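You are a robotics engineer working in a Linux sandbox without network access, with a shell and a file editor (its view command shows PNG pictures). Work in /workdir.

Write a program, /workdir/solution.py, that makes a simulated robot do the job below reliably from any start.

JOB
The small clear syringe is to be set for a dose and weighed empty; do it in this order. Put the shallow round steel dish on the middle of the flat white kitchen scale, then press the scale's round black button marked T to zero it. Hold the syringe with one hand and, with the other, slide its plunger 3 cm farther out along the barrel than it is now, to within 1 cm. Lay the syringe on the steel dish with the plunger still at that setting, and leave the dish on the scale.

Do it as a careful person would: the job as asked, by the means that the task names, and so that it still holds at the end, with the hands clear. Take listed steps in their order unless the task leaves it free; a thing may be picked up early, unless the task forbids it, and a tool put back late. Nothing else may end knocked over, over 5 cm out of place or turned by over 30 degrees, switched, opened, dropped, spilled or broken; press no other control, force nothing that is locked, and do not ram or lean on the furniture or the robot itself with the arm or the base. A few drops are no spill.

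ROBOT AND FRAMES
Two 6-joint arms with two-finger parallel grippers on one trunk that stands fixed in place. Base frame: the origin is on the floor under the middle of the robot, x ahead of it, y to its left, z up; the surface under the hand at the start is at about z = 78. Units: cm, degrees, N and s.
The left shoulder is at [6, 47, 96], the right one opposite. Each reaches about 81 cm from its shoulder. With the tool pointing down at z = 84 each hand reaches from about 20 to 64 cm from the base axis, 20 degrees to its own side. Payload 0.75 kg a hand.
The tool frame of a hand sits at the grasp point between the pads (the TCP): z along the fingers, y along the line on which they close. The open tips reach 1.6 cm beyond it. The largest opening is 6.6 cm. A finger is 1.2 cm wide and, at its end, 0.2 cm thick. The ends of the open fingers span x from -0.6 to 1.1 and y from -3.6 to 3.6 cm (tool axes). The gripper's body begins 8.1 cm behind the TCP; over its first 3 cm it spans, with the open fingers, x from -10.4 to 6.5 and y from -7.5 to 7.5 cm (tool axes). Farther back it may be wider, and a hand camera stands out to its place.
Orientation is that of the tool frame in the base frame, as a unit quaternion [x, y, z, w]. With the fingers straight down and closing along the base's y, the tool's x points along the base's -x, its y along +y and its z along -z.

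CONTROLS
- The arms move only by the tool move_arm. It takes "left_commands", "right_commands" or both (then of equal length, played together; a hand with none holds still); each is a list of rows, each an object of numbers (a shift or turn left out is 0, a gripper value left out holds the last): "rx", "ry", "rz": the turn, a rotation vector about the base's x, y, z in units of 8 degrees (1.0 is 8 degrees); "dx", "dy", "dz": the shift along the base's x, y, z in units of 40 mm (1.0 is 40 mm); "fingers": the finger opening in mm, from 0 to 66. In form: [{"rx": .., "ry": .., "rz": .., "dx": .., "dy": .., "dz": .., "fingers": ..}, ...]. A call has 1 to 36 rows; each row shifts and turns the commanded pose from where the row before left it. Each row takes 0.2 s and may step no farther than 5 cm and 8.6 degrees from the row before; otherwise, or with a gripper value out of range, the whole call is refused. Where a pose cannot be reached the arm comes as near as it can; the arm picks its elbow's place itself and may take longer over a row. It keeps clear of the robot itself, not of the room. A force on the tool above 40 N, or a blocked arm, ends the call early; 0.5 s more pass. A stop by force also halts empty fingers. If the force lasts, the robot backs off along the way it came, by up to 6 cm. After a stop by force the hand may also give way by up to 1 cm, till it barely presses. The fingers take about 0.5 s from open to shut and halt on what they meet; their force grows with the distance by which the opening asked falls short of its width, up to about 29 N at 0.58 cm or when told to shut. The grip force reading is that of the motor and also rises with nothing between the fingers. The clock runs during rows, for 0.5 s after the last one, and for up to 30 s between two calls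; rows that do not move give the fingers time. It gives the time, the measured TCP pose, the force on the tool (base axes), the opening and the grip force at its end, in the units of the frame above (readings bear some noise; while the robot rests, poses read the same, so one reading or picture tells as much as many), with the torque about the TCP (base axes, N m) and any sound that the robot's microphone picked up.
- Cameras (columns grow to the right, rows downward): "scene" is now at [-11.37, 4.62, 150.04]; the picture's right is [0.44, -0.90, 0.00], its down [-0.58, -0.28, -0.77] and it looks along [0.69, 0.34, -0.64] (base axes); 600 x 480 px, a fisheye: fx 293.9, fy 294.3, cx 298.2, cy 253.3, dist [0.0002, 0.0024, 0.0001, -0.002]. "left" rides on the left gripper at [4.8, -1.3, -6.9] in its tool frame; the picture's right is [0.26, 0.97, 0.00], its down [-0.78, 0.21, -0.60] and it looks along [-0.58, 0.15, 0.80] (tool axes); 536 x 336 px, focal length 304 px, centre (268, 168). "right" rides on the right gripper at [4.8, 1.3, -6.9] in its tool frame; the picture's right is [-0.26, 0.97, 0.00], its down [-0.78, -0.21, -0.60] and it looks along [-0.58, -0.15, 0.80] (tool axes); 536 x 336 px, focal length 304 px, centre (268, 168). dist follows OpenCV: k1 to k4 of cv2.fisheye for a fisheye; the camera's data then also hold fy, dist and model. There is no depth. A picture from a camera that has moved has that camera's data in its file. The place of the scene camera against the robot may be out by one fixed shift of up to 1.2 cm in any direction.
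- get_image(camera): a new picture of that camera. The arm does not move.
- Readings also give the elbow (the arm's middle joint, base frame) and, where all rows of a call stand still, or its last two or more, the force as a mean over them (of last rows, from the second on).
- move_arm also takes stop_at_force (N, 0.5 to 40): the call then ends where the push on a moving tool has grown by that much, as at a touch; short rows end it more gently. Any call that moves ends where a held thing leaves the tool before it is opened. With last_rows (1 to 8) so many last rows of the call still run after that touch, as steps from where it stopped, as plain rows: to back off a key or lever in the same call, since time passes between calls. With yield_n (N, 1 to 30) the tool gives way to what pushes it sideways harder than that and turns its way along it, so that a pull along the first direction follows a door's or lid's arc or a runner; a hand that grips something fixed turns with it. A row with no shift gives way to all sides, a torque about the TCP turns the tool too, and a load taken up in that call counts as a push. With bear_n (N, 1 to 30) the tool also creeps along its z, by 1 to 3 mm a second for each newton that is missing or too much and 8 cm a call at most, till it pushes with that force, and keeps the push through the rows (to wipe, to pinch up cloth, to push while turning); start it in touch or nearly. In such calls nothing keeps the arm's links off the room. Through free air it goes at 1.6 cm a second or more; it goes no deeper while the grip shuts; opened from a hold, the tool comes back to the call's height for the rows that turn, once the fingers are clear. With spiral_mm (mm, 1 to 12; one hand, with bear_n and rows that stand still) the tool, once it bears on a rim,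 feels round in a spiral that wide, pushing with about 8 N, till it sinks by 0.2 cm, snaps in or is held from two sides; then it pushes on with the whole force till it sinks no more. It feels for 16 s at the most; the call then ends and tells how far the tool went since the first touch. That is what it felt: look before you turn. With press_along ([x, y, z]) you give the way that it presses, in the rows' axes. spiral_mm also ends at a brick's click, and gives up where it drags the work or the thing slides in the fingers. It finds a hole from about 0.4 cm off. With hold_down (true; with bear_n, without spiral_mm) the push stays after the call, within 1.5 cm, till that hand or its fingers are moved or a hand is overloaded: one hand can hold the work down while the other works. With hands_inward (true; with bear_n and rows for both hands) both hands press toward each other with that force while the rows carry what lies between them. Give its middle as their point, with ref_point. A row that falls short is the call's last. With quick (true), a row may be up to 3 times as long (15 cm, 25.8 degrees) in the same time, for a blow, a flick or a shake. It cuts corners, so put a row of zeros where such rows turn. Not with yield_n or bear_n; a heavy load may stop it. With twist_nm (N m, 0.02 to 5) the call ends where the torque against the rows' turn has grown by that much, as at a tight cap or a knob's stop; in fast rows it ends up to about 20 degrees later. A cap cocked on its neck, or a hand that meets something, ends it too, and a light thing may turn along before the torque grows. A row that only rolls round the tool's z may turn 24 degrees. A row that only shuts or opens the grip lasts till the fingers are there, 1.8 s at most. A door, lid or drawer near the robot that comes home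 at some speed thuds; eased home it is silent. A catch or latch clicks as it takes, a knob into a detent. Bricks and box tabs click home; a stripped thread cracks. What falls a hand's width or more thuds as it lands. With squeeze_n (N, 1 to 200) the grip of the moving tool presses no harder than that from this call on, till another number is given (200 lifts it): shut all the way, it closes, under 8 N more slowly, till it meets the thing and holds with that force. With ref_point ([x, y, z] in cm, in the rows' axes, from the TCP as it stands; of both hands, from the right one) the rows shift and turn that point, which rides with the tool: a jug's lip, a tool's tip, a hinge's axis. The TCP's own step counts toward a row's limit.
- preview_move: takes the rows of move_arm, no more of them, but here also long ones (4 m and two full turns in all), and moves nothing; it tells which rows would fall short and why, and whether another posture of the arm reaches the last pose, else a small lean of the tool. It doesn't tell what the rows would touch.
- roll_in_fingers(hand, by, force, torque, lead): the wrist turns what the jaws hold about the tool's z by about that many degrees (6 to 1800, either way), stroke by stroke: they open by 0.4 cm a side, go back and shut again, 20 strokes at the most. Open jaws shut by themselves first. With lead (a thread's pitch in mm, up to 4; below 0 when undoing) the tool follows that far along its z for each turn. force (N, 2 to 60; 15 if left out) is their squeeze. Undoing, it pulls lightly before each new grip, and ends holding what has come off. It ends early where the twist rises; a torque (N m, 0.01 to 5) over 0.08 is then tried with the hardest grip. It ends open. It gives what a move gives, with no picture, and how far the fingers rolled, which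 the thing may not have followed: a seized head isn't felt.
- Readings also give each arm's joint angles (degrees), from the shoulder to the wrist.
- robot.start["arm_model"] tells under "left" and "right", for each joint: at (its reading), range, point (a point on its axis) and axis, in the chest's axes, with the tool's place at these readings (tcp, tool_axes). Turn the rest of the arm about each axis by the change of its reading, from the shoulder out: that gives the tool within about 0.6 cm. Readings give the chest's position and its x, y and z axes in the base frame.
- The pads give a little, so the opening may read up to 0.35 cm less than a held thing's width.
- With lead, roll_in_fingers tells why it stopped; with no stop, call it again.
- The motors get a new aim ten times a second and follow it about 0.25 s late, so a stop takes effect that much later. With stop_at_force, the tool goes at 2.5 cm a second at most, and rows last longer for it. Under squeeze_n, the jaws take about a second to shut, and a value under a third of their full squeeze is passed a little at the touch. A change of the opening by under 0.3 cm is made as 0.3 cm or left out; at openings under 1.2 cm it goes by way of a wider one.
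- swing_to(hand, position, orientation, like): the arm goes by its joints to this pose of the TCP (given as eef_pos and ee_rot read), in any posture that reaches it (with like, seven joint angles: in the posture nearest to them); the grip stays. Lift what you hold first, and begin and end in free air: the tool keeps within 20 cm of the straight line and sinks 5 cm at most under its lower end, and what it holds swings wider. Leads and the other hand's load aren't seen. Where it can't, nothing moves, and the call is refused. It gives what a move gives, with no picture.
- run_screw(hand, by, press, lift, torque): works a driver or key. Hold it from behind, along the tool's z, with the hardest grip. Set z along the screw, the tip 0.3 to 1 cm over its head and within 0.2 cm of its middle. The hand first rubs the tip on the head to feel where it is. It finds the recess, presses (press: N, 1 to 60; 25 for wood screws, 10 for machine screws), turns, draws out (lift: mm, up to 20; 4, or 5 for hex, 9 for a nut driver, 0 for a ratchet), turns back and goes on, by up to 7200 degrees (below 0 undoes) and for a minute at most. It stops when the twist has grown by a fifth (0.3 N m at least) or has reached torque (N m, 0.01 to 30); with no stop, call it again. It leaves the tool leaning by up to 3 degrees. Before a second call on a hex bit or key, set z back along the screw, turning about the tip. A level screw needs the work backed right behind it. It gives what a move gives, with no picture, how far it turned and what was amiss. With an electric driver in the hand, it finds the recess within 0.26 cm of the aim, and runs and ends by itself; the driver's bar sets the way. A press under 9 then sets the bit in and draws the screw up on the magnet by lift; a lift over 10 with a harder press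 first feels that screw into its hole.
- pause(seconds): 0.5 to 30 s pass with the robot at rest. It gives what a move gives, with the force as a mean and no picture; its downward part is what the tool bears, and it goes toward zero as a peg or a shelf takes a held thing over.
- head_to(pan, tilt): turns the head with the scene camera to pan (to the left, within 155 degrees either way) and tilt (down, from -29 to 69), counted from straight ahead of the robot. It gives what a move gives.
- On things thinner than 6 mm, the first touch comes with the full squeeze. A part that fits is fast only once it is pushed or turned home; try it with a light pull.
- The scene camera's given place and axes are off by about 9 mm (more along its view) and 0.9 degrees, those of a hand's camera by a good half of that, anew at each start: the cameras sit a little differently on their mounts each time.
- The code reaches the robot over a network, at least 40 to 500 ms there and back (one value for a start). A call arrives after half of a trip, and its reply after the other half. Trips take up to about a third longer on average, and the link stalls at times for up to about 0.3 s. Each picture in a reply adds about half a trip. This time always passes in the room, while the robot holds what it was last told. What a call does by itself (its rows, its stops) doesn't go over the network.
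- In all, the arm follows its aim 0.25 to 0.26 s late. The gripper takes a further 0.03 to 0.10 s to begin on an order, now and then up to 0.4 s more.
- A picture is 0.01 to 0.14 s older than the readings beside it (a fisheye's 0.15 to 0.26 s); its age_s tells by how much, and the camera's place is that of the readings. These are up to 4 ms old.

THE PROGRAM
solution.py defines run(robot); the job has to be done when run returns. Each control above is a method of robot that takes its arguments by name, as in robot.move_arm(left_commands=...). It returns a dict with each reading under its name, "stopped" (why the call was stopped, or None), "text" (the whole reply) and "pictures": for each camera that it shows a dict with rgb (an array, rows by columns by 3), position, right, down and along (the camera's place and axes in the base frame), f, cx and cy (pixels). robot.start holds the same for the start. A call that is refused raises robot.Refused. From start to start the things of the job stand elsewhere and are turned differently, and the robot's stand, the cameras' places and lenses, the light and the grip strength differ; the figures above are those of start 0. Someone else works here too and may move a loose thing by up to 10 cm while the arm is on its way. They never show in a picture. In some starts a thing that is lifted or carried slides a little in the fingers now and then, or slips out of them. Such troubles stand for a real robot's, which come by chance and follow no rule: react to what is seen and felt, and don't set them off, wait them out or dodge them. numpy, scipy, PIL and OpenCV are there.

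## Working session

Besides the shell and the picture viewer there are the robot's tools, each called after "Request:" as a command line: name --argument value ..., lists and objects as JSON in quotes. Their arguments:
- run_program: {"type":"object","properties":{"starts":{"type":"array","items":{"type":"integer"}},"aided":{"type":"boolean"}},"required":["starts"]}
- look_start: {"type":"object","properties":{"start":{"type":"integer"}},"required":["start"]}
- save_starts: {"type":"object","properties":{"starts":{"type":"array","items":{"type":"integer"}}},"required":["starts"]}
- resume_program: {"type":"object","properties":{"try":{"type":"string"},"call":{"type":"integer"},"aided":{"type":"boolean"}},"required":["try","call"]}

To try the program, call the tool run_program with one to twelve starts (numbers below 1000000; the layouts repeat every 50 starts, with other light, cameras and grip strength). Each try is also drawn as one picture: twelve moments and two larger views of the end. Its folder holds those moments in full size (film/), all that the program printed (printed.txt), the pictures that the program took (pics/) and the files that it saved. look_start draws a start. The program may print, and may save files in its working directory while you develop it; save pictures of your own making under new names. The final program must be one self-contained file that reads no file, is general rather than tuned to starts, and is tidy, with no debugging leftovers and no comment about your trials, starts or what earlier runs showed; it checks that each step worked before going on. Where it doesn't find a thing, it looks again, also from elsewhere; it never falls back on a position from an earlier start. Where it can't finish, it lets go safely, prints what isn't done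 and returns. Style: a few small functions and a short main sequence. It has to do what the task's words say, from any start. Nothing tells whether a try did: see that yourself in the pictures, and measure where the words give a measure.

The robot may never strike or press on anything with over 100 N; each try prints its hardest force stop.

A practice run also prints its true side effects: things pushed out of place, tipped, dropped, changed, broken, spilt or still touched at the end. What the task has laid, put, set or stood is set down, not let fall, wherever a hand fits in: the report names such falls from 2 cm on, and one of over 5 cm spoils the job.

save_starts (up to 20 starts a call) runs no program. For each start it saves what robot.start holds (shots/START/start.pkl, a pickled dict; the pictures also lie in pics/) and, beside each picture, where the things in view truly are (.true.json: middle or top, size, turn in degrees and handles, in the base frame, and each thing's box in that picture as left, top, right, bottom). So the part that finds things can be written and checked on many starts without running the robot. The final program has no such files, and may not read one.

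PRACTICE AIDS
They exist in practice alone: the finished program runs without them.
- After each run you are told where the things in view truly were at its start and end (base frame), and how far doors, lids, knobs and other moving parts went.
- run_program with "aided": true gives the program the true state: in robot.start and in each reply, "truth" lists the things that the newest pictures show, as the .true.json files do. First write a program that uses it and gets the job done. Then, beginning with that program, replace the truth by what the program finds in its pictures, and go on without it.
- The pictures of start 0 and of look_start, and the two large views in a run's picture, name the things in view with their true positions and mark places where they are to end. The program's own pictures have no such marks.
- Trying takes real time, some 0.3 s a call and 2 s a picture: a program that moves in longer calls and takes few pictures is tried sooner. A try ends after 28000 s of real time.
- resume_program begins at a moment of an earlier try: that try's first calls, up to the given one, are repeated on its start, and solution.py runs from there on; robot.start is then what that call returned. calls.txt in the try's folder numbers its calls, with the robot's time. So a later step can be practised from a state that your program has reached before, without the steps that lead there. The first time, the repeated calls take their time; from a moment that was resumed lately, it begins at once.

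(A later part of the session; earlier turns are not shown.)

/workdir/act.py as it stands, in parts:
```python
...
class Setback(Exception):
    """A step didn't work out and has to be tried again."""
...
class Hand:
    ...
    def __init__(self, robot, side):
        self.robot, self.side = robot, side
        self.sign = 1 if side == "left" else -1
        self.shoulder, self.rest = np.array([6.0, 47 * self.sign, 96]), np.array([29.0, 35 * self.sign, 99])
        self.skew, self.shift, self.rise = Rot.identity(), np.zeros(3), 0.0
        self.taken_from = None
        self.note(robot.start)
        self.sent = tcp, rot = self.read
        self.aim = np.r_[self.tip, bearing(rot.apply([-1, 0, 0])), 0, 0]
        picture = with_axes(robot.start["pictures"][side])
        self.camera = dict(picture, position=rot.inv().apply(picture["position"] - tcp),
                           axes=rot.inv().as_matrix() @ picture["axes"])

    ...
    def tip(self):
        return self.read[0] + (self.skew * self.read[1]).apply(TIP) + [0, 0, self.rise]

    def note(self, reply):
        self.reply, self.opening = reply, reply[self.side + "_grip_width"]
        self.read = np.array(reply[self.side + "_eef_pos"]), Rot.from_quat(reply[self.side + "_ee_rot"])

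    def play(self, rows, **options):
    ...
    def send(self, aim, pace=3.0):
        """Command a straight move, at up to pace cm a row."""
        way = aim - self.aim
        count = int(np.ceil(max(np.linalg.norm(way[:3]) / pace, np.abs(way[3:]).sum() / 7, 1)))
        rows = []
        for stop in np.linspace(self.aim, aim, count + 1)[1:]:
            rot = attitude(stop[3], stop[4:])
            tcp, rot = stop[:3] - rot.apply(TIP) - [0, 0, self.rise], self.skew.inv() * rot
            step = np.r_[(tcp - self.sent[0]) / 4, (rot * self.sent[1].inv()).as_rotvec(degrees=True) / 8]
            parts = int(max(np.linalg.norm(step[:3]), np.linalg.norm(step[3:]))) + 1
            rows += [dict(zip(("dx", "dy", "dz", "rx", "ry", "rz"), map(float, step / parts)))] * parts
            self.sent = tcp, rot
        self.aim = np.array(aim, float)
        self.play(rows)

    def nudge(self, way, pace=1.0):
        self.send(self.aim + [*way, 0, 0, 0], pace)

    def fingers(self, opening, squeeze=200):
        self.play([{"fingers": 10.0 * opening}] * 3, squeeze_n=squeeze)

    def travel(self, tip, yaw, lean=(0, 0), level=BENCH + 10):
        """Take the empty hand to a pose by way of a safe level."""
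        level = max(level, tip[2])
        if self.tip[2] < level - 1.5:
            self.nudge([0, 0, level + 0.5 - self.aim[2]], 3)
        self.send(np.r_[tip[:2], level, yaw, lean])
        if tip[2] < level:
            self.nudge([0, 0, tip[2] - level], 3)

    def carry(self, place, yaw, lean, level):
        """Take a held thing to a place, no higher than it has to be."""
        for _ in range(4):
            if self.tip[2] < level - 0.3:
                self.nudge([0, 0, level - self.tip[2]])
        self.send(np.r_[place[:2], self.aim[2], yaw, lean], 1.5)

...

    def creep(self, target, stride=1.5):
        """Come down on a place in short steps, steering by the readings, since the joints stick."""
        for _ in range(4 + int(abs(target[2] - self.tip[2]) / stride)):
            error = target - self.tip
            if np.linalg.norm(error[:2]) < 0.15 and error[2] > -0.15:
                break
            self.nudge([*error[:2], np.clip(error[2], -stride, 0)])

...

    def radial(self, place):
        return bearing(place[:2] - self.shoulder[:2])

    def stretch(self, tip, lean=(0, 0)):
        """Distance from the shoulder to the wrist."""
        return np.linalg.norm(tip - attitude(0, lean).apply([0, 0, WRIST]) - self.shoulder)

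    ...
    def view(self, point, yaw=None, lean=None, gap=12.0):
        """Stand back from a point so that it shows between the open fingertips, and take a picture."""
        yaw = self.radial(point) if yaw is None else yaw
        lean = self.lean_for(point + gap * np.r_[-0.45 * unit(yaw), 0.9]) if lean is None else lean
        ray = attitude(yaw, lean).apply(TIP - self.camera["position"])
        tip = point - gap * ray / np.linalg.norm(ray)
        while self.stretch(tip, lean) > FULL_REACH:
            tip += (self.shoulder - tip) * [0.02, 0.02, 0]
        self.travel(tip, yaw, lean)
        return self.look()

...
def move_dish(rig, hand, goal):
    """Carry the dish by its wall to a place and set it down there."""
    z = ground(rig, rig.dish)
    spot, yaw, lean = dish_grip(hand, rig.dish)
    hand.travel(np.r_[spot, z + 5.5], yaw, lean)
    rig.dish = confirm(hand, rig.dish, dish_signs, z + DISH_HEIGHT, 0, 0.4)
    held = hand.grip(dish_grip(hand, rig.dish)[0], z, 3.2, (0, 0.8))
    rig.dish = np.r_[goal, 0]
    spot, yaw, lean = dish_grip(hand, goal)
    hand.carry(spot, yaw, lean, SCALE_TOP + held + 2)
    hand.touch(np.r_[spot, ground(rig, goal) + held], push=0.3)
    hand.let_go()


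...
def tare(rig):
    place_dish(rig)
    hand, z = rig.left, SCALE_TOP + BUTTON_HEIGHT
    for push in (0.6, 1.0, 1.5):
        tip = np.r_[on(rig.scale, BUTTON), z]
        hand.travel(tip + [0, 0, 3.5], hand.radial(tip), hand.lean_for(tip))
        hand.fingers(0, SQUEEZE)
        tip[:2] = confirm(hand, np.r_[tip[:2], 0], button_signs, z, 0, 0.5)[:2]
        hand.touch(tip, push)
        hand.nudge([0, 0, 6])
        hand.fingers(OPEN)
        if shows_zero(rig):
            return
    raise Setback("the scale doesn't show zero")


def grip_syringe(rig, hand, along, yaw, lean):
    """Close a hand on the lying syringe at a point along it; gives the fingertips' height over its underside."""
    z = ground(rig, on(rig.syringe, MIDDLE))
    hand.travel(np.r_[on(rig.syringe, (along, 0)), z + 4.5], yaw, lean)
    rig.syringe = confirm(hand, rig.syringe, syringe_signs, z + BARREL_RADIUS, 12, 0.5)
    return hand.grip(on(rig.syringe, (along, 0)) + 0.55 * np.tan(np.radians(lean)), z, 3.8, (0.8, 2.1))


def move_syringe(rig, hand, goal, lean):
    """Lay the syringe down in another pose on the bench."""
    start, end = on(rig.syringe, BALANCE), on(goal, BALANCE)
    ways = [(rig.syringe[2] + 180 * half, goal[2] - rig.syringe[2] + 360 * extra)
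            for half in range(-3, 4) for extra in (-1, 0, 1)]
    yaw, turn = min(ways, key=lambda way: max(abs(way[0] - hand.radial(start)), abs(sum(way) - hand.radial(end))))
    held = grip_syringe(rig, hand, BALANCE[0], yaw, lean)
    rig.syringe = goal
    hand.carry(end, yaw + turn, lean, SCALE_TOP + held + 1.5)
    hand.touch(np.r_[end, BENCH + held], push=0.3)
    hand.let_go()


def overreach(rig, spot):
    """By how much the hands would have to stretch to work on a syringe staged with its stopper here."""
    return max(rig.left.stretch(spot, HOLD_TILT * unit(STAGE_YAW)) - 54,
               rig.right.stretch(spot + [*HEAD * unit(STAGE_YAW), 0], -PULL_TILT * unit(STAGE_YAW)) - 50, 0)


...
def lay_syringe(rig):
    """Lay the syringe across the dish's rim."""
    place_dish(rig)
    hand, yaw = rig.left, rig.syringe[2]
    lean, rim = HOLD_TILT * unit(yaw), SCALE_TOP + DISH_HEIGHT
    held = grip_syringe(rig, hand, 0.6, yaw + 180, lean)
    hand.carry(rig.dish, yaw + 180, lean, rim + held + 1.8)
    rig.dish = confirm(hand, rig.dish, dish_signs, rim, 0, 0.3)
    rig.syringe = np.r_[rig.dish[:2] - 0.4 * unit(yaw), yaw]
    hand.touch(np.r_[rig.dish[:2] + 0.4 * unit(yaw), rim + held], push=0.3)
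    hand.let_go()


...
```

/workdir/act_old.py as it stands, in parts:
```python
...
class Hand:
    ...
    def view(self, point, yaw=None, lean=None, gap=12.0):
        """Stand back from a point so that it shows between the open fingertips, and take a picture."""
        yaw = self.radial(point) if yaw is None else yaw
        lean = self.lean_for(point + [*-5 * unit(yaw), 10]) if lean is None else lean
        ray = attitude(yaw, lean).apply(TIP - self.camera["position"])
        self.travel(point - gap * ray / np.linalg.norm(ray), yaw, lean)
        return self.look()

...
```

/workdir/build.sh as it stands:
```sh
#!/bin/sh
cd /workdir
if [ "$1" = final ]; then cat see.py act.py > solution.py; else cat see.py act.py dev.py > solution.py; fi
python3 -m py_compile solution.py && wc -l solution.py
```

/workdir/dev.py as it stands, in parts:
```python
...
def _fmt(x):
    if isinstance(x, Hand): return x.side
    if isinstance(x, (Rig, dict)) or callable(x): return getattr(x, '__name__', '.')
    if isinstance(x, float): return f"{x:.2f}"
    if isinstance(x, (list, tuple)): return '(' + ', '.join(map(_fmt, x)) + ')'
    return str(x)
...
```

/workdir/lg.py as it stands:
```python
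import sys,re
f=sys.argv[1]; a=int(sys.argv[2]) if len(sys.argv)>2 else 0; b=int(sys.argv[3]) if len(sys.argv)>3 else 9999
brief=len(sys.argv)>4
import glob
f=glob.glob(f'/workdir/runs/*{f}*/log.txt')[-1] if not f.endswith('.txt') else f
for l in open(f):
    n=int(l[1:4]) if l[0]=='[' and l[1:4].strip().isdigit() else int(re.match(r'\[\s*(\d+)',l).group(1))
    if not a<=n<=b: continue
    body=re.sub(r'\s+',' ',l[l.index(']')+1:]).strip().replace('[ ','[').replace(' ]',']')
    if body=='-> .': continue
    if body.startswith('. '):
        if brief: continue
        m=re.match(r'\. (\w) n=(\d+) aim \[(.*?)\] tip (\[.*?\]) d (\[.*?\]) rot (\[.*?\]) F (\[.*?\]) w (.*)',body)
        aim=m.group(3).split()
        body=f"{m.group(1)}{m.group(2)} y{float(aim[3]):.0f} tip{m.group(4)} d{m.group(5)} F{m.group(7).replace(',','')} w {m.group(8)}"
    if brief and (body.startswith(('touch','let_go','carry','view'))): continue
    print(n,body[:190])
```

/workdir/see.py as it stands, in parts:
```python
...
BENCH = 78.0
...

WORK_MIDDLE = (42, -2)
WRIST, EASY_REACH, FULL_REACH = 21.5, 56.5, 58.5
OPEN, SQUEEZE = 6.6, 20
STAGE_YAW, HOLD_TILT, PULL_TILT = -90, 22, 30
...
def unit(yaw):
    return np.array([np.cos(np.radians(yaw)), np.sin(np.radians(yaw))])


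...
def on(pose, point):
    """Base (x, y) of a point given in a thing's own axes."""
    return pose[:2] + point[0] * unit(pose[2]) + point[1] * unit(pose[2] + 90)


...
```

```bash
cd /workdir && sed -i 's/^for l in open(f):/for l in open(f):\n    if not re.match(r"\\[\\s*\\d+\\s+[\\d.]+\\] ",l) or l.startswith(" "): continue/' lg.py && sed -i 's/    if isinstance(x, float): return/    if isinstance(x, np.ndarray) and x.ndim > 1: return "."\n    if isinstance(x, float): return/' dev.py && python3 lg.py 006_start0 145 257
```

```text
145 r4 y41 tip[41.03 -13.86 97.95] d[0.01 0.02 -1.55] F[0.6 0.6 -7.8] w 6.59 0.2
146 r9 y0 tip[29.17 -34.83 99.3] d[0.17 0.17 0.3] F[10.1 5.0 3.5] w 6.59 0.1
149 matches scale_signs z=79.80 [([38.97, 11.94, 88.38], 0.93, 1.0), ([43.18, 11.8, 86.64], 0.54, 1.0), ([35.64, 11.76, 92.4], 0.47, 1.0)] 0.1s
149 -> [30. -9.]
149 move_syringe . right [30. -9. -90.] [0. 0.]
149 grip_syringe . right 1.50 -77.92 [0. 0.]
150 r12 y-78 tip[47.35 -12.88 88.11] d[-0.13 -0.36 0.11] F[-15.7 -13.2 -2.2] w 6.59 0.0
151 r2 y-78 tip[47.42 -12.64 83.03] d[-0.06 -0.12 0.53] F[2.3 2.6 5.4] w 6.59 0.0
151 confirm right [47.8 -13.99 -257.92] syringe_signs 78.85 12 0.50
152 matches syringe_signs z=78.85 [([47.51, -13.75, -261.94], 0.97, 0.48)] 0.0s
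152 -> [47.51 -13.75 -261.94]
152 truth screw dish [40.0, 11.1, 81.0] 69.0
152 truth syringe [47.5, -12.9, 78.8] 103.0
152 truth syringe plunger [46.7, -9.5, 78.9] None
152 truth kitchen scale tare button [34.1, 21.1, 79.9] None
152 grip right [47.3 -12.27] 78.00 3.80 (0.80, 2.10)
153 r3 y-78 tip[47.4 -12.64 82.83] d[-0.08 -0.12 0.33] F[2.8 2.8 4.7] w 3.81 0.1
153 touch right [47.3 -12.27 78.02] doubt=1.30
154 r2 y-78 tip[47.38 -12.31 81.5] d[-0. -0.16 0.5] F[3.2 3.0 5.3] w 3.81 0.0
155 r2 y-78 tip[47.27 -12.3 79.94] d[-0.03 -0.19 0.44] F[0.8 -0.9 4.6] w 3.81 0.0
156 r1 y-78 tip[47.12 -12.38 79.34] d[-0.22 -0.3 0.26] F[-7.1 -6.6 5.3] w 3.81 0.1
157 r1 y-78 tip[47.2 -12.28 79.16] d[-0.32 -0.31 0.08] F[-14.5 -13.9 2.3] w 3.81 0.1
158 r3 y-78 tip[47.19 -12.27 78.9] d[-0.43 -0.32 0.12] F[-14.3 -13.1 3.0] w 3.81 0.0
159 r3 y-78 tip[47.23 -12.27 78.56] d[-0.5 -0.32 0.08] F[-13.8 -11.5 2.8] w 3.81 0.0
160 r3 y-78 tip[47.28 -12.22 78.27] d[-0.52 -0.27 0.09] F[-14.3 -12.5 4.0] w 3.81 0.1
161 r3 y-78 tip[47.47 -12.06 78.25] d[-0.36 -0.05 0.37] F[0.5 0.4 5.3] w 3.81 0.0
162 r2 y-78 tip[47.49 -12.14 78.] d[-0.33 -0.14 0.42] F[-2.1 -1.5 6.5] w 3.78 0.0
163 r3 y-78 tip[47.54 -12.13 77.97] d[-0.09 0. 0.69] F[10.9 9.8 11.7] w 3.73 0.0
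164 r2 y-78 tip[47.61 -12.12 77.98] d[-0.02 0.02 0.99] F[9.9 10.0 14.6] w 3.86 1.5
165 r3 y-78 tip[47.42 -12.13 77.96] d[-0.21 0.01 0.97] F[-11.4 -8.9 11.8] w 1.57 17.3
165 -> 0.00
165 -> 0.00
165 carry right [30. -10.5] 90.00 [0. 0.] 81.30
166 r4 y-78 tip[46.75 -12.76 78.28] d[-0.88 -0.62 -2.04] F[-2.1 -2.2 -6.7] w 1.57 17.7
167 r4 y-78 tip[46.85 -12.71 81.] d[-0.78 -0.58 -2.34] F[0.1 0.3 -9.3] w 1.57 17.0
168 r24 y90 tip[29.81 -11.06 82.35] d[-0.19 -0.56 -0.99] F[10.1 14.5 -3.1] w 1.57 17.2
168 touch right [30. -10.5 78.] push=0.30
169 r2 y90 tip[29.92 -10.54 82.29] d[-0.28 -0.6 0.44] F[-6.5 -10.5 2.5] w 1.57 17.1
170 r2 y90 tip[30.09 -10.19 80.85] d[-0.19 -0.29 0.51] F[-1.2 -3.7 4.6] w 1.57 17.4
171 r2 y90 tip[30.01 -10.31 79.49] d[-0.18 -0.1 0.65] F[1.1 2.8 6.2] w 1.57 17.1
172 r1 y90 tip[29.96 -10.5 79.2] d[-0.22 -0.1 0.65] F[-0.2 1.3 5.7] w 1.57 17.3
173 r3 y90 tip[30.02 -10.54 78.89] d[-0.2 -0.14 0.64] F[1.0 3.4 5.8] w 1.57 17.3
174 r3 y90 tip[30.03 -10.51 78.6] d[-0.18 -0.15 0.65] F[1.0 2.8 5.9] w 1.57 17.0
175 r3 y90 tip[30.05 -10.5 78.33] d[-0.13 -0.15 0.68] F[0.9 2.0 4.5] w 1.57 17.4
176 r3 y90 tip[30.03 -10.5 78.08] d[-0.11 -0.15 0.73] F[2.2 1.8 6.5] w 1.57 16.5
177 r3 y90 tip[30.08 -10.46 77.99] d[-0.03 -0.1 0.94] F[-0.4 -0.4 11.0] w 1.57 16.8
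178 r2 y90 tip[30.09 -10.45 77.98] d[-0.02 -0.1 1.23] F[-1.6 -3.6 15.2] w 1.54 17.2
178 let_go right
179 TEXT ["right joints allow a turn about the tool's z of: [200.0, -140.0]", 'stops so far: 1, the hardest at 40 N', 'stopped in row 1 (right hand): the force on the tool passed its limit at 40
179 r3 y90 tip[29.6 -10.44 78.04] d[0. 0. 0.] F[1.8 3.2 -2.3] w 2.3 0.0
179 SETBACK the right hand was stopped: stopped in row 1 (right hand): the force on the tool passed its limit at 40 N (the readings are from after the stop); the commanded pose is now the measur
179 SETBACK the right hand was stopped: stopped in row 1 (right hand): the force on the tool passed its limit at 40 N (the readings are from after the stop); the commanded pose is now the measur
179 SETBACK the right hand was stopped: stopped in row 1 (right hand): the force on the tool passed its limit at 40 N (the readings are from after the stop); the commanded pose is now the measur
179 SETBACK the right hand was stopped: stopped in row 1 (right hand): the force on the tool passed its limit at 40 N (the readings are from after the stop); the commanded pose is now the measur
179 recover .
179 let_go right
180 r3 y90 tip[29.87 -10.42 78.05] d[0.27 0.02 0.01] F[-4.4 -5.9 -1.3] w 3.56 0.0
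181 r5 y90 tip[29.86 -10.77 83.75] d[0.25 -0.34 -1.29] F[0.5 -0.2 -8.7] w 3.56 0.0
182 r3 y90 tip[29.88 -10.7 83.91] d[0.28 -0.26 -1.13] F[3.0 3.8 -6.6] w 6.56 0.1
182 set_dose .
182 stage_syringe .
182 find_syringe .
182 view right [30. -12.7 78.85] gap=12
183 r2 y90 tip[29.94 -10.64 88.61] d[0.33 -0.2 -1.23] F[0.5 -0.4 -7.6] w 6.56 0.0
184 r5 y55 tip[25.99 -16.21 88.95] d[0.53 0.16 -0.39] F[7.9 11.6 -1.3] w 6.56 0.1
185 matches syringe_signs z=78.85 [([29.94, -8.64, -89.35], 0.94, 1.0), ([30.26, -17.21, 92.97], 0.74, 1.0), ([30.36, -15.38, 96.47], 0.71, 1.0)] 0.4s
185 -> right
185 truth syringe [29.8, -10.4, 78.8] -89.0
185 truth syringe plunger [29.9, -13.8, 78.9] None
185 measure .
185 view right [29.95 -9.64 78.85] -89.35 [-0.34 30.] 11
186 r25 y-89 tip[31.62 -9.83 90.12] d[0.18 0.15 0.37] F[-3.1 -3.9 4.1] w 6.56 0.1
187 matches syringe_signs z=78.85 [([29.47, -8.86, -86.78], 0.97, 1.0), ([29.47, -8.86, -86.94], 0.97, 1.0), ([29.47, -8.87, -86.69], 0.97, 1.0)] 0.2s
187 plunger_setting . [29.47 -8.86 -86.78] 78.85
187 -> 1.35
187 -> 1.35
187 truth syringe [29.8, -10.4, 78.8] -89.0
187 truth syringe plunger [29.9, -13.8, 78.9] None
187 slide_plunger . 3.00
188 r6 y-89 tip[32.71 -25.38 89.54] d[0.37 0.57 -0.2] F[10.9 5.5 -3.4] w 6.56 0.0
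188 grip_syringe . left -0.30 93.22 [1.23 -21.97]
189 l17 y93 tip[29.41 -8.04 87.8] d[-0.04 0.52 -0.2] F[-9.8 22.0 -1.6] w 6.59 0.1
190 l2 y93 tip[29.46 -8.33 82.91] d[0.01 0.23 0.41] F[2.7 -4.3 4.0] w 6.59 0.1
190 confirm left [29.47 -8.86 -86.78] syringe_signs 78.85 12 0.50
191 matches syringe_signs z=78.85 [([29.69, -8.75, -85.07], 0.98, 0.53)] 0.1s
191 -> [29.69 -8.75 -85.07]
191 truth screw dish [40.0, 11.1, 81.0] 69.0
191 truth syringe [29.8, -10.4, 78.8] -89.0
191 truth syringe plunger [29.9, -13.8, 78.9] None
191 truth kitchen scale tare button [34.1, 21.1, 79.9] None
191 grip left [29.68 -8.67] 78.00 3.80 (0.80, 2.10)
192 l3 y93 tip[29.42 -8.31 82.7] d[-0.03 0.25 0.2] F[-0.6 1.7 3.5] w 3.81 0.1
192 touch left [29.68 -8.67 78.23] doubt=1.30
193 l2 y93 tip[29.42 -8.25 80.78] d[-0.29 0.67 -0.22] F[-7.8 18.5 2.9] w 3.81 0.0
194 l2 y93 tip[29.6 -8.65 79.67] d[-0.37 0.69 -0.27] F[-9.4 19.9 3.6] w 3.81 0.1
195 l3 y93 tip[29.67 -8.79 79.41] d[-0.38 0.56 -0.23] F[-10.3 18.6 3.1] w 3.81 0.2
196 l3 y93 tip[29.74 -8.93 79.38] d[-0.32 0.3 0.04] F[-4.8 7.6 4.9] w 3.81 0.0
197 l2 y93 tip[29.8 -9.03 79.29] d[-0.26 0.2 0.25] F[1.3 -2.2 5.6] w 3.81 0.0
198 l3 y93 tip[29.76 -9.05 79.15] d[-0.3 0.18 0.1] F[-3.0 6.5 5.0] w 1.54 17.6
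198 -> 0.08
198 -> 0.08
198 grip_syringe . right 8.65 -86.78 [-1.68 29.95]
199 r3 y-87 tip[30.67 -17.56 88.35] d[0.23 -0.19 0.35] F[-8.9 -6.8 2.1] w 6.56 0.1
200 r2 y-87 tip[31. -17.14 83.4] d[0.57 0.23 0.9] F[2.4 0.1 6.0] w 6.56 0.0
200 confirm right [29.69 -8.75 -85.07] syringe_signs 78.85 12 0.50
201 matches syringe_signs z=78.85 [([29.07, -8.95, -86.39], 0.99, 0.47), ([29.68, -8.93, -91.78], 0.98, 0.47)] 0.1s
201 -> [29.07 -8.95 -86.39]
201 truth screw dish [40.0, 11.1, 81.0] 69.0
201 truth syringe [29.7, -10.4, 78.8] -88.0
201 truth syringe plunger [29.8, -13.8, 78.9] None
201 truth kitchen scale tare button [34.1, 21.1, 79.9] None
201 grip right [29.59 -17.26] 78.00 3.80 (0.80, 2.10)
202 r3 y-87 tip[30.99 -17.18 83.15] d[0.56 0.18 0.65] F[-0.5 -2.6 3.0] w 3.75 0.0
202 touch right [29.59 -17.26 78.33] doubt=1.30
203 r3 y-87 tip[29.63 -17.27 81.76] d[0.59 0.18 0.76] F[1.9 0.5 5.8] w 3.75 0.0
204 r2 y-87 tip[29.43 -17.21 80.26] d[0.42 0.23 0.76] F[1.4 -0.2 6.0] w 3.75 0.1
205 r1 y-87 tip[29.46 -17.16 79.73] d[0.29 0.34 0.66] F[1.5 0.4 5.3] w 3.75 0.0
206 r1 y-87 tip[29.6 -17.26 79.71] d[0.29 0.35 0.64] F[-0.9 -0.6 5.2] w 3.75 0.1
207 r3 y-87 tip[29.63 -17.31 79.51] d[0.33 0.3 0.74] F[0.3 0.0 5.7] w 3.75 0.0
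208 r3 y-87 tip[29.61 -17.31 79.15] d[0.34 0.26 0.68] F[-1.3 -0.5 6.2] w 3.75 0.2
209 r3 y-87 tip[29.62 -17.31 78.86] d[0.37 0.22 0.69] F[-0.8 -1.1 5.4] w 3.75 0.0
210 r3 y-87 tip[29.68 -17.27 78.61] d[0.46 0.21 0.74] F[2.0 0.0 5.6] w 3.75 0.0
211 r3 y-87 tip[29.69 -17.25 78.31] d[0.55 0.22 0.74] F[4.1 0.7 6.0] w 3.75 0.0
212 r3 y-87 tip[29.61 -17.22 78.11] d[0.56 0.26 0.84] F[3.6 -1.1 6.9] w 3.75 0.1
213 r3 y-87 tip[29.64 -17.22 78.1] d[0.61 0.31 1.13] F[-0.8 -5.1 15.8] w 3.67 0.1
214 r2 y-87 tip[29.68 -17.22 78.08] d[0.65 0.3 1.41] F[-3.4 -10.0 22.1] w 3.62 0.0
215 r3 y-87 tip[29.99 -17.16 78.07] d[0.96 0.36 1.4] F[-2.1 -8.1 19.1] w 1.59 16.8
215 -> 0.32
215 -> 0.32
216 r1 y-87 tip[29.88 -17.31 78.32] d[0.85 0.22 0.41] F[6.4 4.5 -2.1] w 1.59 17.2
217 r3 y-87 tip[29.79 -17.73 78.34] d[0.45 0.6 0.44] F[6.0 11.9 -2.6] w 1.59 16.2
218 r3 y-87 tip[29.89 -18.54 78.33] d[0.24 0.59 0.42] F[5.3 9.8 -0.1] w 1.59 17.2
219 r3 y-87 tip[30.03 -19.29 78.33] d[0.16 0.64 0.41] F[2.6 9.7 1.0] w 1.59 17.1
220 r3 y-87 tip[30.15 -20.12 78.34] d[0.17 0.61 0.4] F[3.5 8.7 2.2] w 1.59 17.5
220 let_go right
221 r3 y-87 tip[30. -20.15 78.33] d[0.02 0.57 0.39] F[-4.4 -2.8 3.3] w 3.51 0.1
222 r5 y-87 tip[29.89 -20.82 84.34] d[-0.08 -0.09 -0.6] F[-2.3 0.8 -10.2] w 3.59 0.0
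223 r3 y-87 tip[29.95 -20.8 84.46] d[-0.03 -0.08 -0.48] F[1.6 1.8 -9.2] w 6.59 0.2
224 r3 y-87 tip[30.79 -28.34 84.89] d[0.31 0.36 -0.05] F[10.5 5.9 -6.6] w 6.59 0.1
224 let_go left
225 l3 y93 tip[29.86 -9.08 78.08] d[-0.19 0.16 0.1] F[-0.7 0.6 0.0] w 3.65 0.1
226 l5 y93 tip[29.45 -8.4 82.12] d[-0.6 0.83 -2.85] F[-1.7 3.3 -8.7] w 3.65 0.1
227 l3 y93 tip[29.48 -8.43 82.35] d[-0.57 0.8 -2.62] F[-1.8 4.3 -7.7] w 6.59 0.1
227 measure .
228 l5 y93 tip[29.78 -9.19 98.11] d[-0.28 0.05 -1.39] F[-9.1 17.2 -9.0] w 6.59 0.1
229 l17 y0 tip[29.08 34.67 99.19] d[0.08 -0.33 0.19] F[12.0 -6.5 2.8] w 6.59 0.0
229 view right [29.32 -12.94 78.85] -86.39 [-1.89 29.94] 11
230 r2 y-87 tip[30.57 -28.5 89.89] d[0.09 0.21 -0.36] F[1.0 2.0 -9.3] w 6.59 0.1
231 r6 y-86 tip[31.05 -13.44 90.01] d[0.23 -0.24 0.27] F[-7.8 -8.5 1.1] w 6.59 0.1
232 matches syringe_signs z=78.85 [([29.82, -11.86, -83.98], 0.97, 1.0), ([29.82, -11.86, -83.94], 0.97, 1.0), ([29.81, -11.85, -83.9], 0.97, 1.0)] 0.1s
232 plunger_setting . [29.82 -11.86 -83.98] 78.85
232 -> 4.10
232 -> 4.10
232 truth syringe [29.9, -10.4, 78.8] -86.0
232 truth syringe plunger [30.4, -16.6, 78.9] None
232 lay_syringe .
232 place_dish .
232 find_scale .
233 r4 y-86 tip[31.31 -13.12 98.36] d[0.49 0.08 -1.14] F[1.6 1.3 -7.7] w 6.59 0.1
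234 r17 y0 tip[29.65 -34.39 99.22] d[0.65 0.61 0.22] F[9.6 7.0 0.3] w 6.59 0.0
234 view left [39.73 12.51 79.8] gap=24
235 l1 y0 tip[28.78 34.98 100.91] d[-0.22 -0.02 -0.41] F[-0.7 -1.4 -9.9] w 6.59 0.1
236 l7 y-46 tip[29.56 18.59 100.98] d[-0.14 0.3 0.16] F[-9.1 11.8 -6.5] w 6.59 0.1
237 matches scale_signs z=79.80 [([39.3, 12.39, 89.17], 0.84, 0.89), ([38.77, 16.96, -91.55], 0.56, 0.84), ([39.07, 19.55, -87.45], 0.57, 0.8)] 0.2s
237 truth kitchen scale [39.5, 12.5, 78.9] 180.0
237 find_dish .
237 view left [40.15 11.18 82.15] gap=12
238 l4 y-46 tip[34.63 14.45 92.85] d[-0.54 0.31 0.19] F[-12.1 12.2 -2.6] w 6.59 0.0
239 matches dish_signs z=82.15 [([39.39, 11.59, 0.0], 0.72, 1.0), ([37.81, 11.88, 0.0], 0.43, 1.0), ([42.45, 8.63, 0.0], 0.31, 1.0)] 0.1s
239 -> left
239 truth screw dish [40.0, 11.1, 81.0] 69.0
239 grip_syringe . left 0.60 96.02 [2.31 -21.88]
240 l24 y96 tip[29.93 -12.01 87.72] d[0.05 0.45 -0.28] F[-12.9 29.8 -3.8] w 6.59 0.1
241 l2 y96 tip[30.03 -12.23 82.79] d[0.15 0.23 0.29] F[3.3 -6.3 5.8] w 6.59 0.0
241 confirm left [29.82 -11.86 -83.98] syringe_signs 78.85 12 0.50
242 matches syringe_signs z=78.85 [([30.3, -11.75, -86.35], 0.96, 0.58), ([28.73, -12.11, -103.75], 0.26, 0.62)] 0.1s
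242 -> [30.3 -11.75 -86.35]
242 truth screw dish [40.0, 11.1, 81.0] 69.0
242 truth syringe [29.9, -10.4, 78.8] -86.0
242 truth syringe plunger [30.4, -16.6, 78.9] None
242 truth kitchen scale tare button [34.1, 21.1, 79.9] None
242 grip left [30.36 -12.57] 78.00 3.80 (0.80, 2.10)
243 l3 y96 tip[29.96 -12.21 82.61] d[0.08 0.24 0.11] F[2.6 -3.7 5.1] w 3.81 0.0
243 touch left [30.36 -12.57 78.23] doubt=1.30
244 l2 y96 tip[29.98 -12.24 80.67] d[-0.31 0.56 -0.33] F[-10.0 22.6 1.5] w 3.81 0.0
245 l2 y96 tip[30.25 -12.73 79.74] d[-0.42 0.4 -0.32] F[-9.2 17.8 2.3] w 3.81 0.0
246 l1 y96 tip[30.41 -12.76 79.76] d[-0.37 0.2 -0.3] F[-0.3 -1.9 3.9] w 3.81 0.0
247 l1 y96 tip[30.34 -12.54 79.24] d[-0.39 0.23 -0.8] F[7.6 -16.8 2.6] w 3.81 0.0
248 l3 y96 tip[30.38 -12.5 79.03] d[-0.37 0.29 -0.71] F[6.7 -15.3 3.0] w 3.81 0.0
249 l3 y96 tip[30.42 -12.55 79.02] d[-0.31 0.31 -0.41] F[0.5 -2.2 2.8] w 3.81 0.1
250 l2 y96 tip[30.44 -12.57 79.03] d[-0.29 0.29 -0.1] F[-4.1 7.6 4.0] w 3.81 0.0
251 l3 y96 tip[30.48 -12.62 78.99] d[-0.25 0.24 -0.14] F[1.0 -2.7 4.1] w 0.0 15.5
251 SETBACK the left hand didn't close on the thing
251 SETBACK the left hand didn't close on the thing
251 SETBACK the left hand didn't close on the thing
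251 recover .
251 let_go left
252 l3 y96 tip[30.45 -12.56 78.95] d[-0.28 0.3 -0.18] F[-5.8 12.4 -1.6] w 3.59 0.1
253 l5 y96 tip[30.27 -12.19 82.88] d[-0.46 0.67 -3.26] F[-2.9 4.7 -8.0] w 3.59 0.1
254 l3 y96 tip[30.29 -12.25 83.19] d[-0.43 0.61 -2.94] F[7.5 -18.3 -3.9] w 6.59 0.1
254 set_dose .
254 stage_syringe .
254 find_syringe .
255 TEXT ['left hand out of reach, approached as far as the arm can: row 4 (row 4: the arm is stretched; short by 1.8 cm and 0.0 degrees)', "left joints allow a turn about the tool's z of: [330.
255 l5 y96 tip[30.4 -12.71 94.71] d[0. 0. 0.] F[-7.6 14.6 -1.8] w 6.59 0.0
255 SETBACK the left hand was stopped: out of reach
255 SETBACK the left hand was stopped: out of reach
255 SETBACK the left hand was stopped: out of reach
255 recover .
255 set_dose .
255 stage_syringe .
255 find_syringe .
256 TEXT ['left hand out of reach, approached as far as the arm can: row 1 (row 1: the arm is stretched; short by 1.3 cm and 1.0 degrees)', "left joints allow a turn about the tool's z of: [330.
256 l2 y96 tip[30.34 -12.54 94.82] d[0. 0. 0.] F[-4.2 9.0 -3.1] w 6.59 0.1
256 SETBACK the left hand was stopped: out of reach
256 SETBACK the left hand was stopped: out of reach
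256 SETBACK the left hand was stopped: out of reach
256 recover .
257 TEXT ['left hand out of reach, approached as far as the arm can: row 1 (row 1: the arm is stretched; short by 1.1 cm and 1.0 degrees)', "left joints allow a turn about the tool's z of: [330.
257 l2 y96 tip[30.29 -12.4 96.64] d[0. 0. 0.] F[-3.9 6.6 -1.5] w 6.59 0.1
```

```bash
cd /workdir && python3 - <<'EOF'
s=open('act.py').read()
def rep(a,b):
    global s
    assert s.count(a)==1,(a,s.count(a))
    s=s.replace(a,b)
rep('''        self.taken_from = None
        self.note(robot.start)''','''        self.drag, self.taken_from = 0.0, None
        self.note(robot.start)''')
rep('''        self.reply, self.opening = reply, reply[self.side + "_grip_width"]
''','''        self.reply, self.opening = reply, reply[self.side + "_grip_width"]
        self.borne = reply[self.side + "_contact_force"][2]
''')
rep('''        """Command a straight move, at up to pace cm a row."""
''','''        """Command a straight move, at up to pace cm a row, as far as the arm reaches."""
        while self.stretch(aim[:3], aim[4:]) > FULL_REACH:
            aim[:2] -= 0.1 * unit(self.radial(aim))
''')
rep('''        tip = point - gap * ray / np.linalg.norm(ray)
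        while self.stretch(tip, lean) > FULL_REACH:
            tip += (self.shoulder - tip) * [0.02, 0.02, 0]
        self.travel(tip, yaw, lean)
''','''        self.travel(point - gap * ray / np.linalg.norm(ray), yaw, lean)
''')
a=s.index('    def travel('); b=s.index('    def carry(')
s=s[:a]+'''    def travel(self, tip, yaw, lean=(0, 0)):
        """Take the empty hand to a pose by way of a safe level."""
        if self.tip[2] < SAFE_LEVEL - 1.5:
            self.nudge([0, 0, SAFE_LEVEL + 1 - self.aim[2]], 3)
        self.send(np.r_[tip[:2], max(tip[2], SAFE_LEVEL), yaw, lean])
        if tip[2] < SAFE_LEVEL:
            self.nudge([0, 0, tip[2] - SAFE_LEVEL], 3)
            self.drag = self.borne

'''+s[b:]
a=s.index('    def creep('); b=s.index('    def radial(')
s=s[:a]+'''    def creep(self, target):
        """Come down on a place in short steps, steering by the readings, since the joints stick."""
        for _ in range(8):
            error = target - self.tip
            if np.linalg.norm(error[:2]) < 0.2 and error[2] > -0.2:
                break
            self.nudge([*error[:2], np.clip(error[2], -1.2, 0)])
        if np.linalg.norm((target - self.tip)[:2]) > 0.6:
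            raise Setback(f"the {self.side} hand didn't get to its place")

    def touch(self, target, push=3.0, doubt=1.2):
        """Come down till something near the target's height bears a push beyond the joints' drag, then ease off."""
        self.creep(target + [0, 0, doubt])
        while self.tip[2] > target[2] - doubt:
            height = self.tip[2]
            self.nudge([*0.4 * (target - self.tip)[:2] * (self.borne < self.drag + 1), -0.25], 0.15)
            if self.borne > self.drag + push and height - self.tip[2] < 0.12:
                break
        height = self.tip[2]
        self.nudge([0, 0, height - 0.1 - self.aim[2]], 0.4)
        if abs(height - target[2]) > doubt:
            raise Setback(f"the {self.side} hand met nothing at the height it expected")
        return height

    def grip(self, place, z, opening, widths):
        """Close on a thing that lies at height z, after feeling for that level; gives the fingertips' height over it."""
        self.fingers(opening)
        lowest = np.abs((self.skew * self.read[1]).as_matrix()[2, :2]) @ [0.6, opening / 2 + 0.1]
        error = z + lowest - self.touch(np.r_[place, z + lowest], doubt=1.3)
        self.fingers(0, SQUEEZE)
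        if not widths[0] <= self.opening <= widths[1]:
            raise Setback(f"the {self.side} hand didn't close on the thing")
        self.rise += error
        self.aim[2] += error
        self.taken_from = np.r_[self.tip, self.aim[3:]]
        return self.tip[2] - z

    def let_go(self):
        self.taken_from = None
        self.fingers(min(self.opening + 2.2, OPEN))
        self.nudge([0, 0, 8], 1.5)
        self.fingers(OPEN)

'''+s[b:]
rep('3.2, (0, 0.8))','3.2, (0.12, 0.8))')
s=s.replace(', push=0.3)',')')
rep('for push in (0.6, 1.0, 1.5):','for push in (6, 12, 20):')
rep('HOLD_TILT * unit(STAGE_YAW)) - 54','HOLD_TILT * unit(STAGE_YAW)) - 51')
rep('''grip_syringe(rig, hand, 0.6, yaw + 180, lean)''','''grip_syringe(rig, hand, -0.3, yaw + 180, lean)''')
rep('''hand.touch(np.r_[rig.dish[:2] + 0.4 * unit(yaw), rim + held])''','''hand.touch(np.r_[on(rig.syringe, (-0.1, 0)), rim + held])''')
rep('''SCALE_TOP + held + 2)''','''SCALE_TOP + held + 1.5)''')
open('act.py','w').write(s)
s=open('see.py').read()
rep('WORK_MIDDLE = (42, -2)\n','WORK_MIDDLE, SAFE_LEVEL = (42, -2), BENCH + 10\n')
open('see.py','w').write(s)
EOF
./build.sh
```

```text
901 solution.py
```

Request:
run_program --starts '[0,1]' --aided true

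```text
start 0: the program ran to its end; ended at 319 s after 237 calls; force stops 0; side effects: none; picture: runs/007_start0/film.png
truly, at the start (base frame, cm): screw dish middle [27.7, -7.6, 79.2], turned 39.0 degrees; kitchen scale pan top [40.0, 10.2, 79.8], turned 180.0 degrees; kitchen scale tare button middle [34.5, 20.6, 79.9], slid to -0.0 (shut 0.0, open 0.2); syringe middle [47.5, -12.9, 78.8], turned 103.0 degrees; syringe plunger middle [46.7, -9.5, 78.9], slid to 1.0 (shut 0.0, open 5.4); kitchen scale middle [40.0, 12.0, 78.9], turned 180.0 degrees; torch switch middle [61.3, -11.5, 81.6], slid to -0.0 (shut 0.0, open 0.6); pocket torch middle [62.2, -11.1, 79.7], turned 20.0 degrees; blue screwdriver middle [63.7, -25.6, 78.7], turned -172.0 degrees; striped mug middle [53.6, -40.9, 82.5], turned -149.0 degrees; espresso cup middle [58.0, 5.0, 80.8], turned -160.0 degrees; flat brush middle [60.8, -32.7, 78.4], turned -170.0 degrees; casing screw middle [55.7, 28.7, 78.2], turned -20.0 degrees; casing screw middle [58.6, 26.9, 78.2], turned -125.0 degrees; grey screwdriver middle [74.9, -23.0, 79.1], turned -178.0 degrees; espresso cup middle [66.0, 10.0, 80.8], turned -90.0 degrees
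truly, at the end (base frame, cm): screw dish middle [40.1, 10.8, 81.0], turned 62.0 degrees; kitchen scale pan top [40.0, 10.2, 79.8], turned 180.0 degrees; kitchen scale tare button middle [34.5, 20.6, 79.9], slid to -0.0 (shut 0.0, open 0.2); syringe middle [39.8, 12.7, 82.9], turned -84.0 degrees; syringe plunger middle [40.4, 6.3, 82.7], slid to 3.98 (shut 0.0, open 5.4); striped mug middle [53.6, -40.9, 82.5], turned -149.0 degrees; kitchen scale middle [40.0, 12.0, 78.9], turned 180.0 degrees; drip grid middle [41.0, -59.9, 81.3], turned 180.0 degrees; pliers middle [55.2, 39.2, 78.8], turned 158.0 degrees; hex key middle [50.5, 56.5, 78.2], turned -65.0 degrees; drip tray middle [50.2, -61.2, 80.5], slid to 11.5 (shut 0.0, open 23.0); flat brush middle [60.8, -32.7, 78.4], turned -170.0 degrees; blue screwdriver middle [63.7, -25.6, 78.7], turned -172.0 degrees; grounds box middle [54.0, -62.4, 83.3], turned 180.0 degrees
truly, parts that move: kitchen scale tare button slides from 0 (shut) to 2 (open) mm: -0 at the start, -0 to 2 on the way, -0 at the end; syringe plunger slides from 0 (shut) to 54 (open) mm: 10 at the start, 9.8 to 39.8 on the way, 39.8 at the end; torch switch slides from 0 (shut) to 6 (open) mm: -0 at the start, -0 to -0 on the way, -0 at the end; coffee spout slides from 0 (shut) to 12 (open) mm: 0 at the start, 0 to 0 on the way, 0 at the end; coffee key slides from 0 (shut) to 2 (open) mm: -0 at the start, -0 to -0 on the way, -0 at the end; rinse key slides from 0 (shut) to 2 (open) mm: -0 at the start, -0 to -0 on the way, -0 at the end; drip tray slides from 0 (shut) to 230 (open) mm: 115 at the start, 115 to 115 on the way, 115 at the end; aroma dial turns from 0 (shut) to 120 (open) degrees: 0 at the start, 0 to 0 on the way, 0 at the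 end
Done.
calls 237 pics 31 time 318.9

start 1: the program ran to its end; ended at 372 s after 272 calls; force stops 0; side effects: none; picture: runs/007_start1/film.png
truly, at the start (base frame, cm): screw dish middle [34.6, 1.8, 79.2], turned -91.0 degrees; kitchen scale pan top [50.0, 10.2, 79.8], turned 180.0 degrees; kitchen scale tare button middle [44.5, 20.6, 79.9], slid to -0.0 (shut 0.0, open 0.2); syringe middle [48.1, -8.7, 78.8], turned -76.0 degrees; syringe plunger middle [48.9, -12.0, 78.9], slid to 1.0 (shut 0.0, open 5.4); kitchen scale middle [50.0, 12.0, 78.9], turned 180.0 degrees
truly, at the end (base frame, cm): screw dish middle [49.3, 10.0, 81.0], turned -77.0 degrees; kitchen scale pan top [50.0, 10.2, 79.8], turned 180.0 degrees; kitchen scale tare button middle [44.5, 20.6, 79.9], slid to -0.0 (shut 0.0, open 0.2); syringe middle [49.1, 11.6, 82.9], turned -89.0 degrees; syringe plunger middle [49.2, 5.2, 82.6], slid to 3.99 (shut 0.0, open 5.4); cup size dial middle [61.8, -52.5, 105.6], turned to 0.0 degrees (shut 0.0, open 120.0); kitchen scale middle [50.0, 12.0, 78.9], turned 180.0 degrees; drip grid middle [51.0, -59.9, 81.3], turned 180.0 degrees; striped mug middle [63.6, -40.9, 82.5], turned -149.0 degrees; pliers middle [65.2, 39.2, 78.8], turned 158.0 degrees
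truly, parts that move: kitchen scale tare button slides from 0 (shut) to 2 (open) mm: -0 at the start, -0 to 2 on the way, -0 at the end; syringe plunger slides from 0 (shut) to 54 (open) mm: 10 at the start, 10 to 39.9 on the way, 39.9 at the end; torch switch slides from 0 (shut) to 6 (open) mm: -0 at the start, -0 to -0 on the way, -0 at the end; coffee spout slides from 0 (shut) to 12 (open) mm: 0 at the start, 0 to 0 on the way, 0 at the end; rinse key slides from 0 (shut) to 2 (open) mm: -0 at the start, -0 to -0 on the way, -0 at the end; cup size dial turns from 0 (shut) to 120 (open) degrees: 0 at the start, 0 to 0 on the way, 0 at the end
Done.
calls 272 pics 35 time 372.3
```

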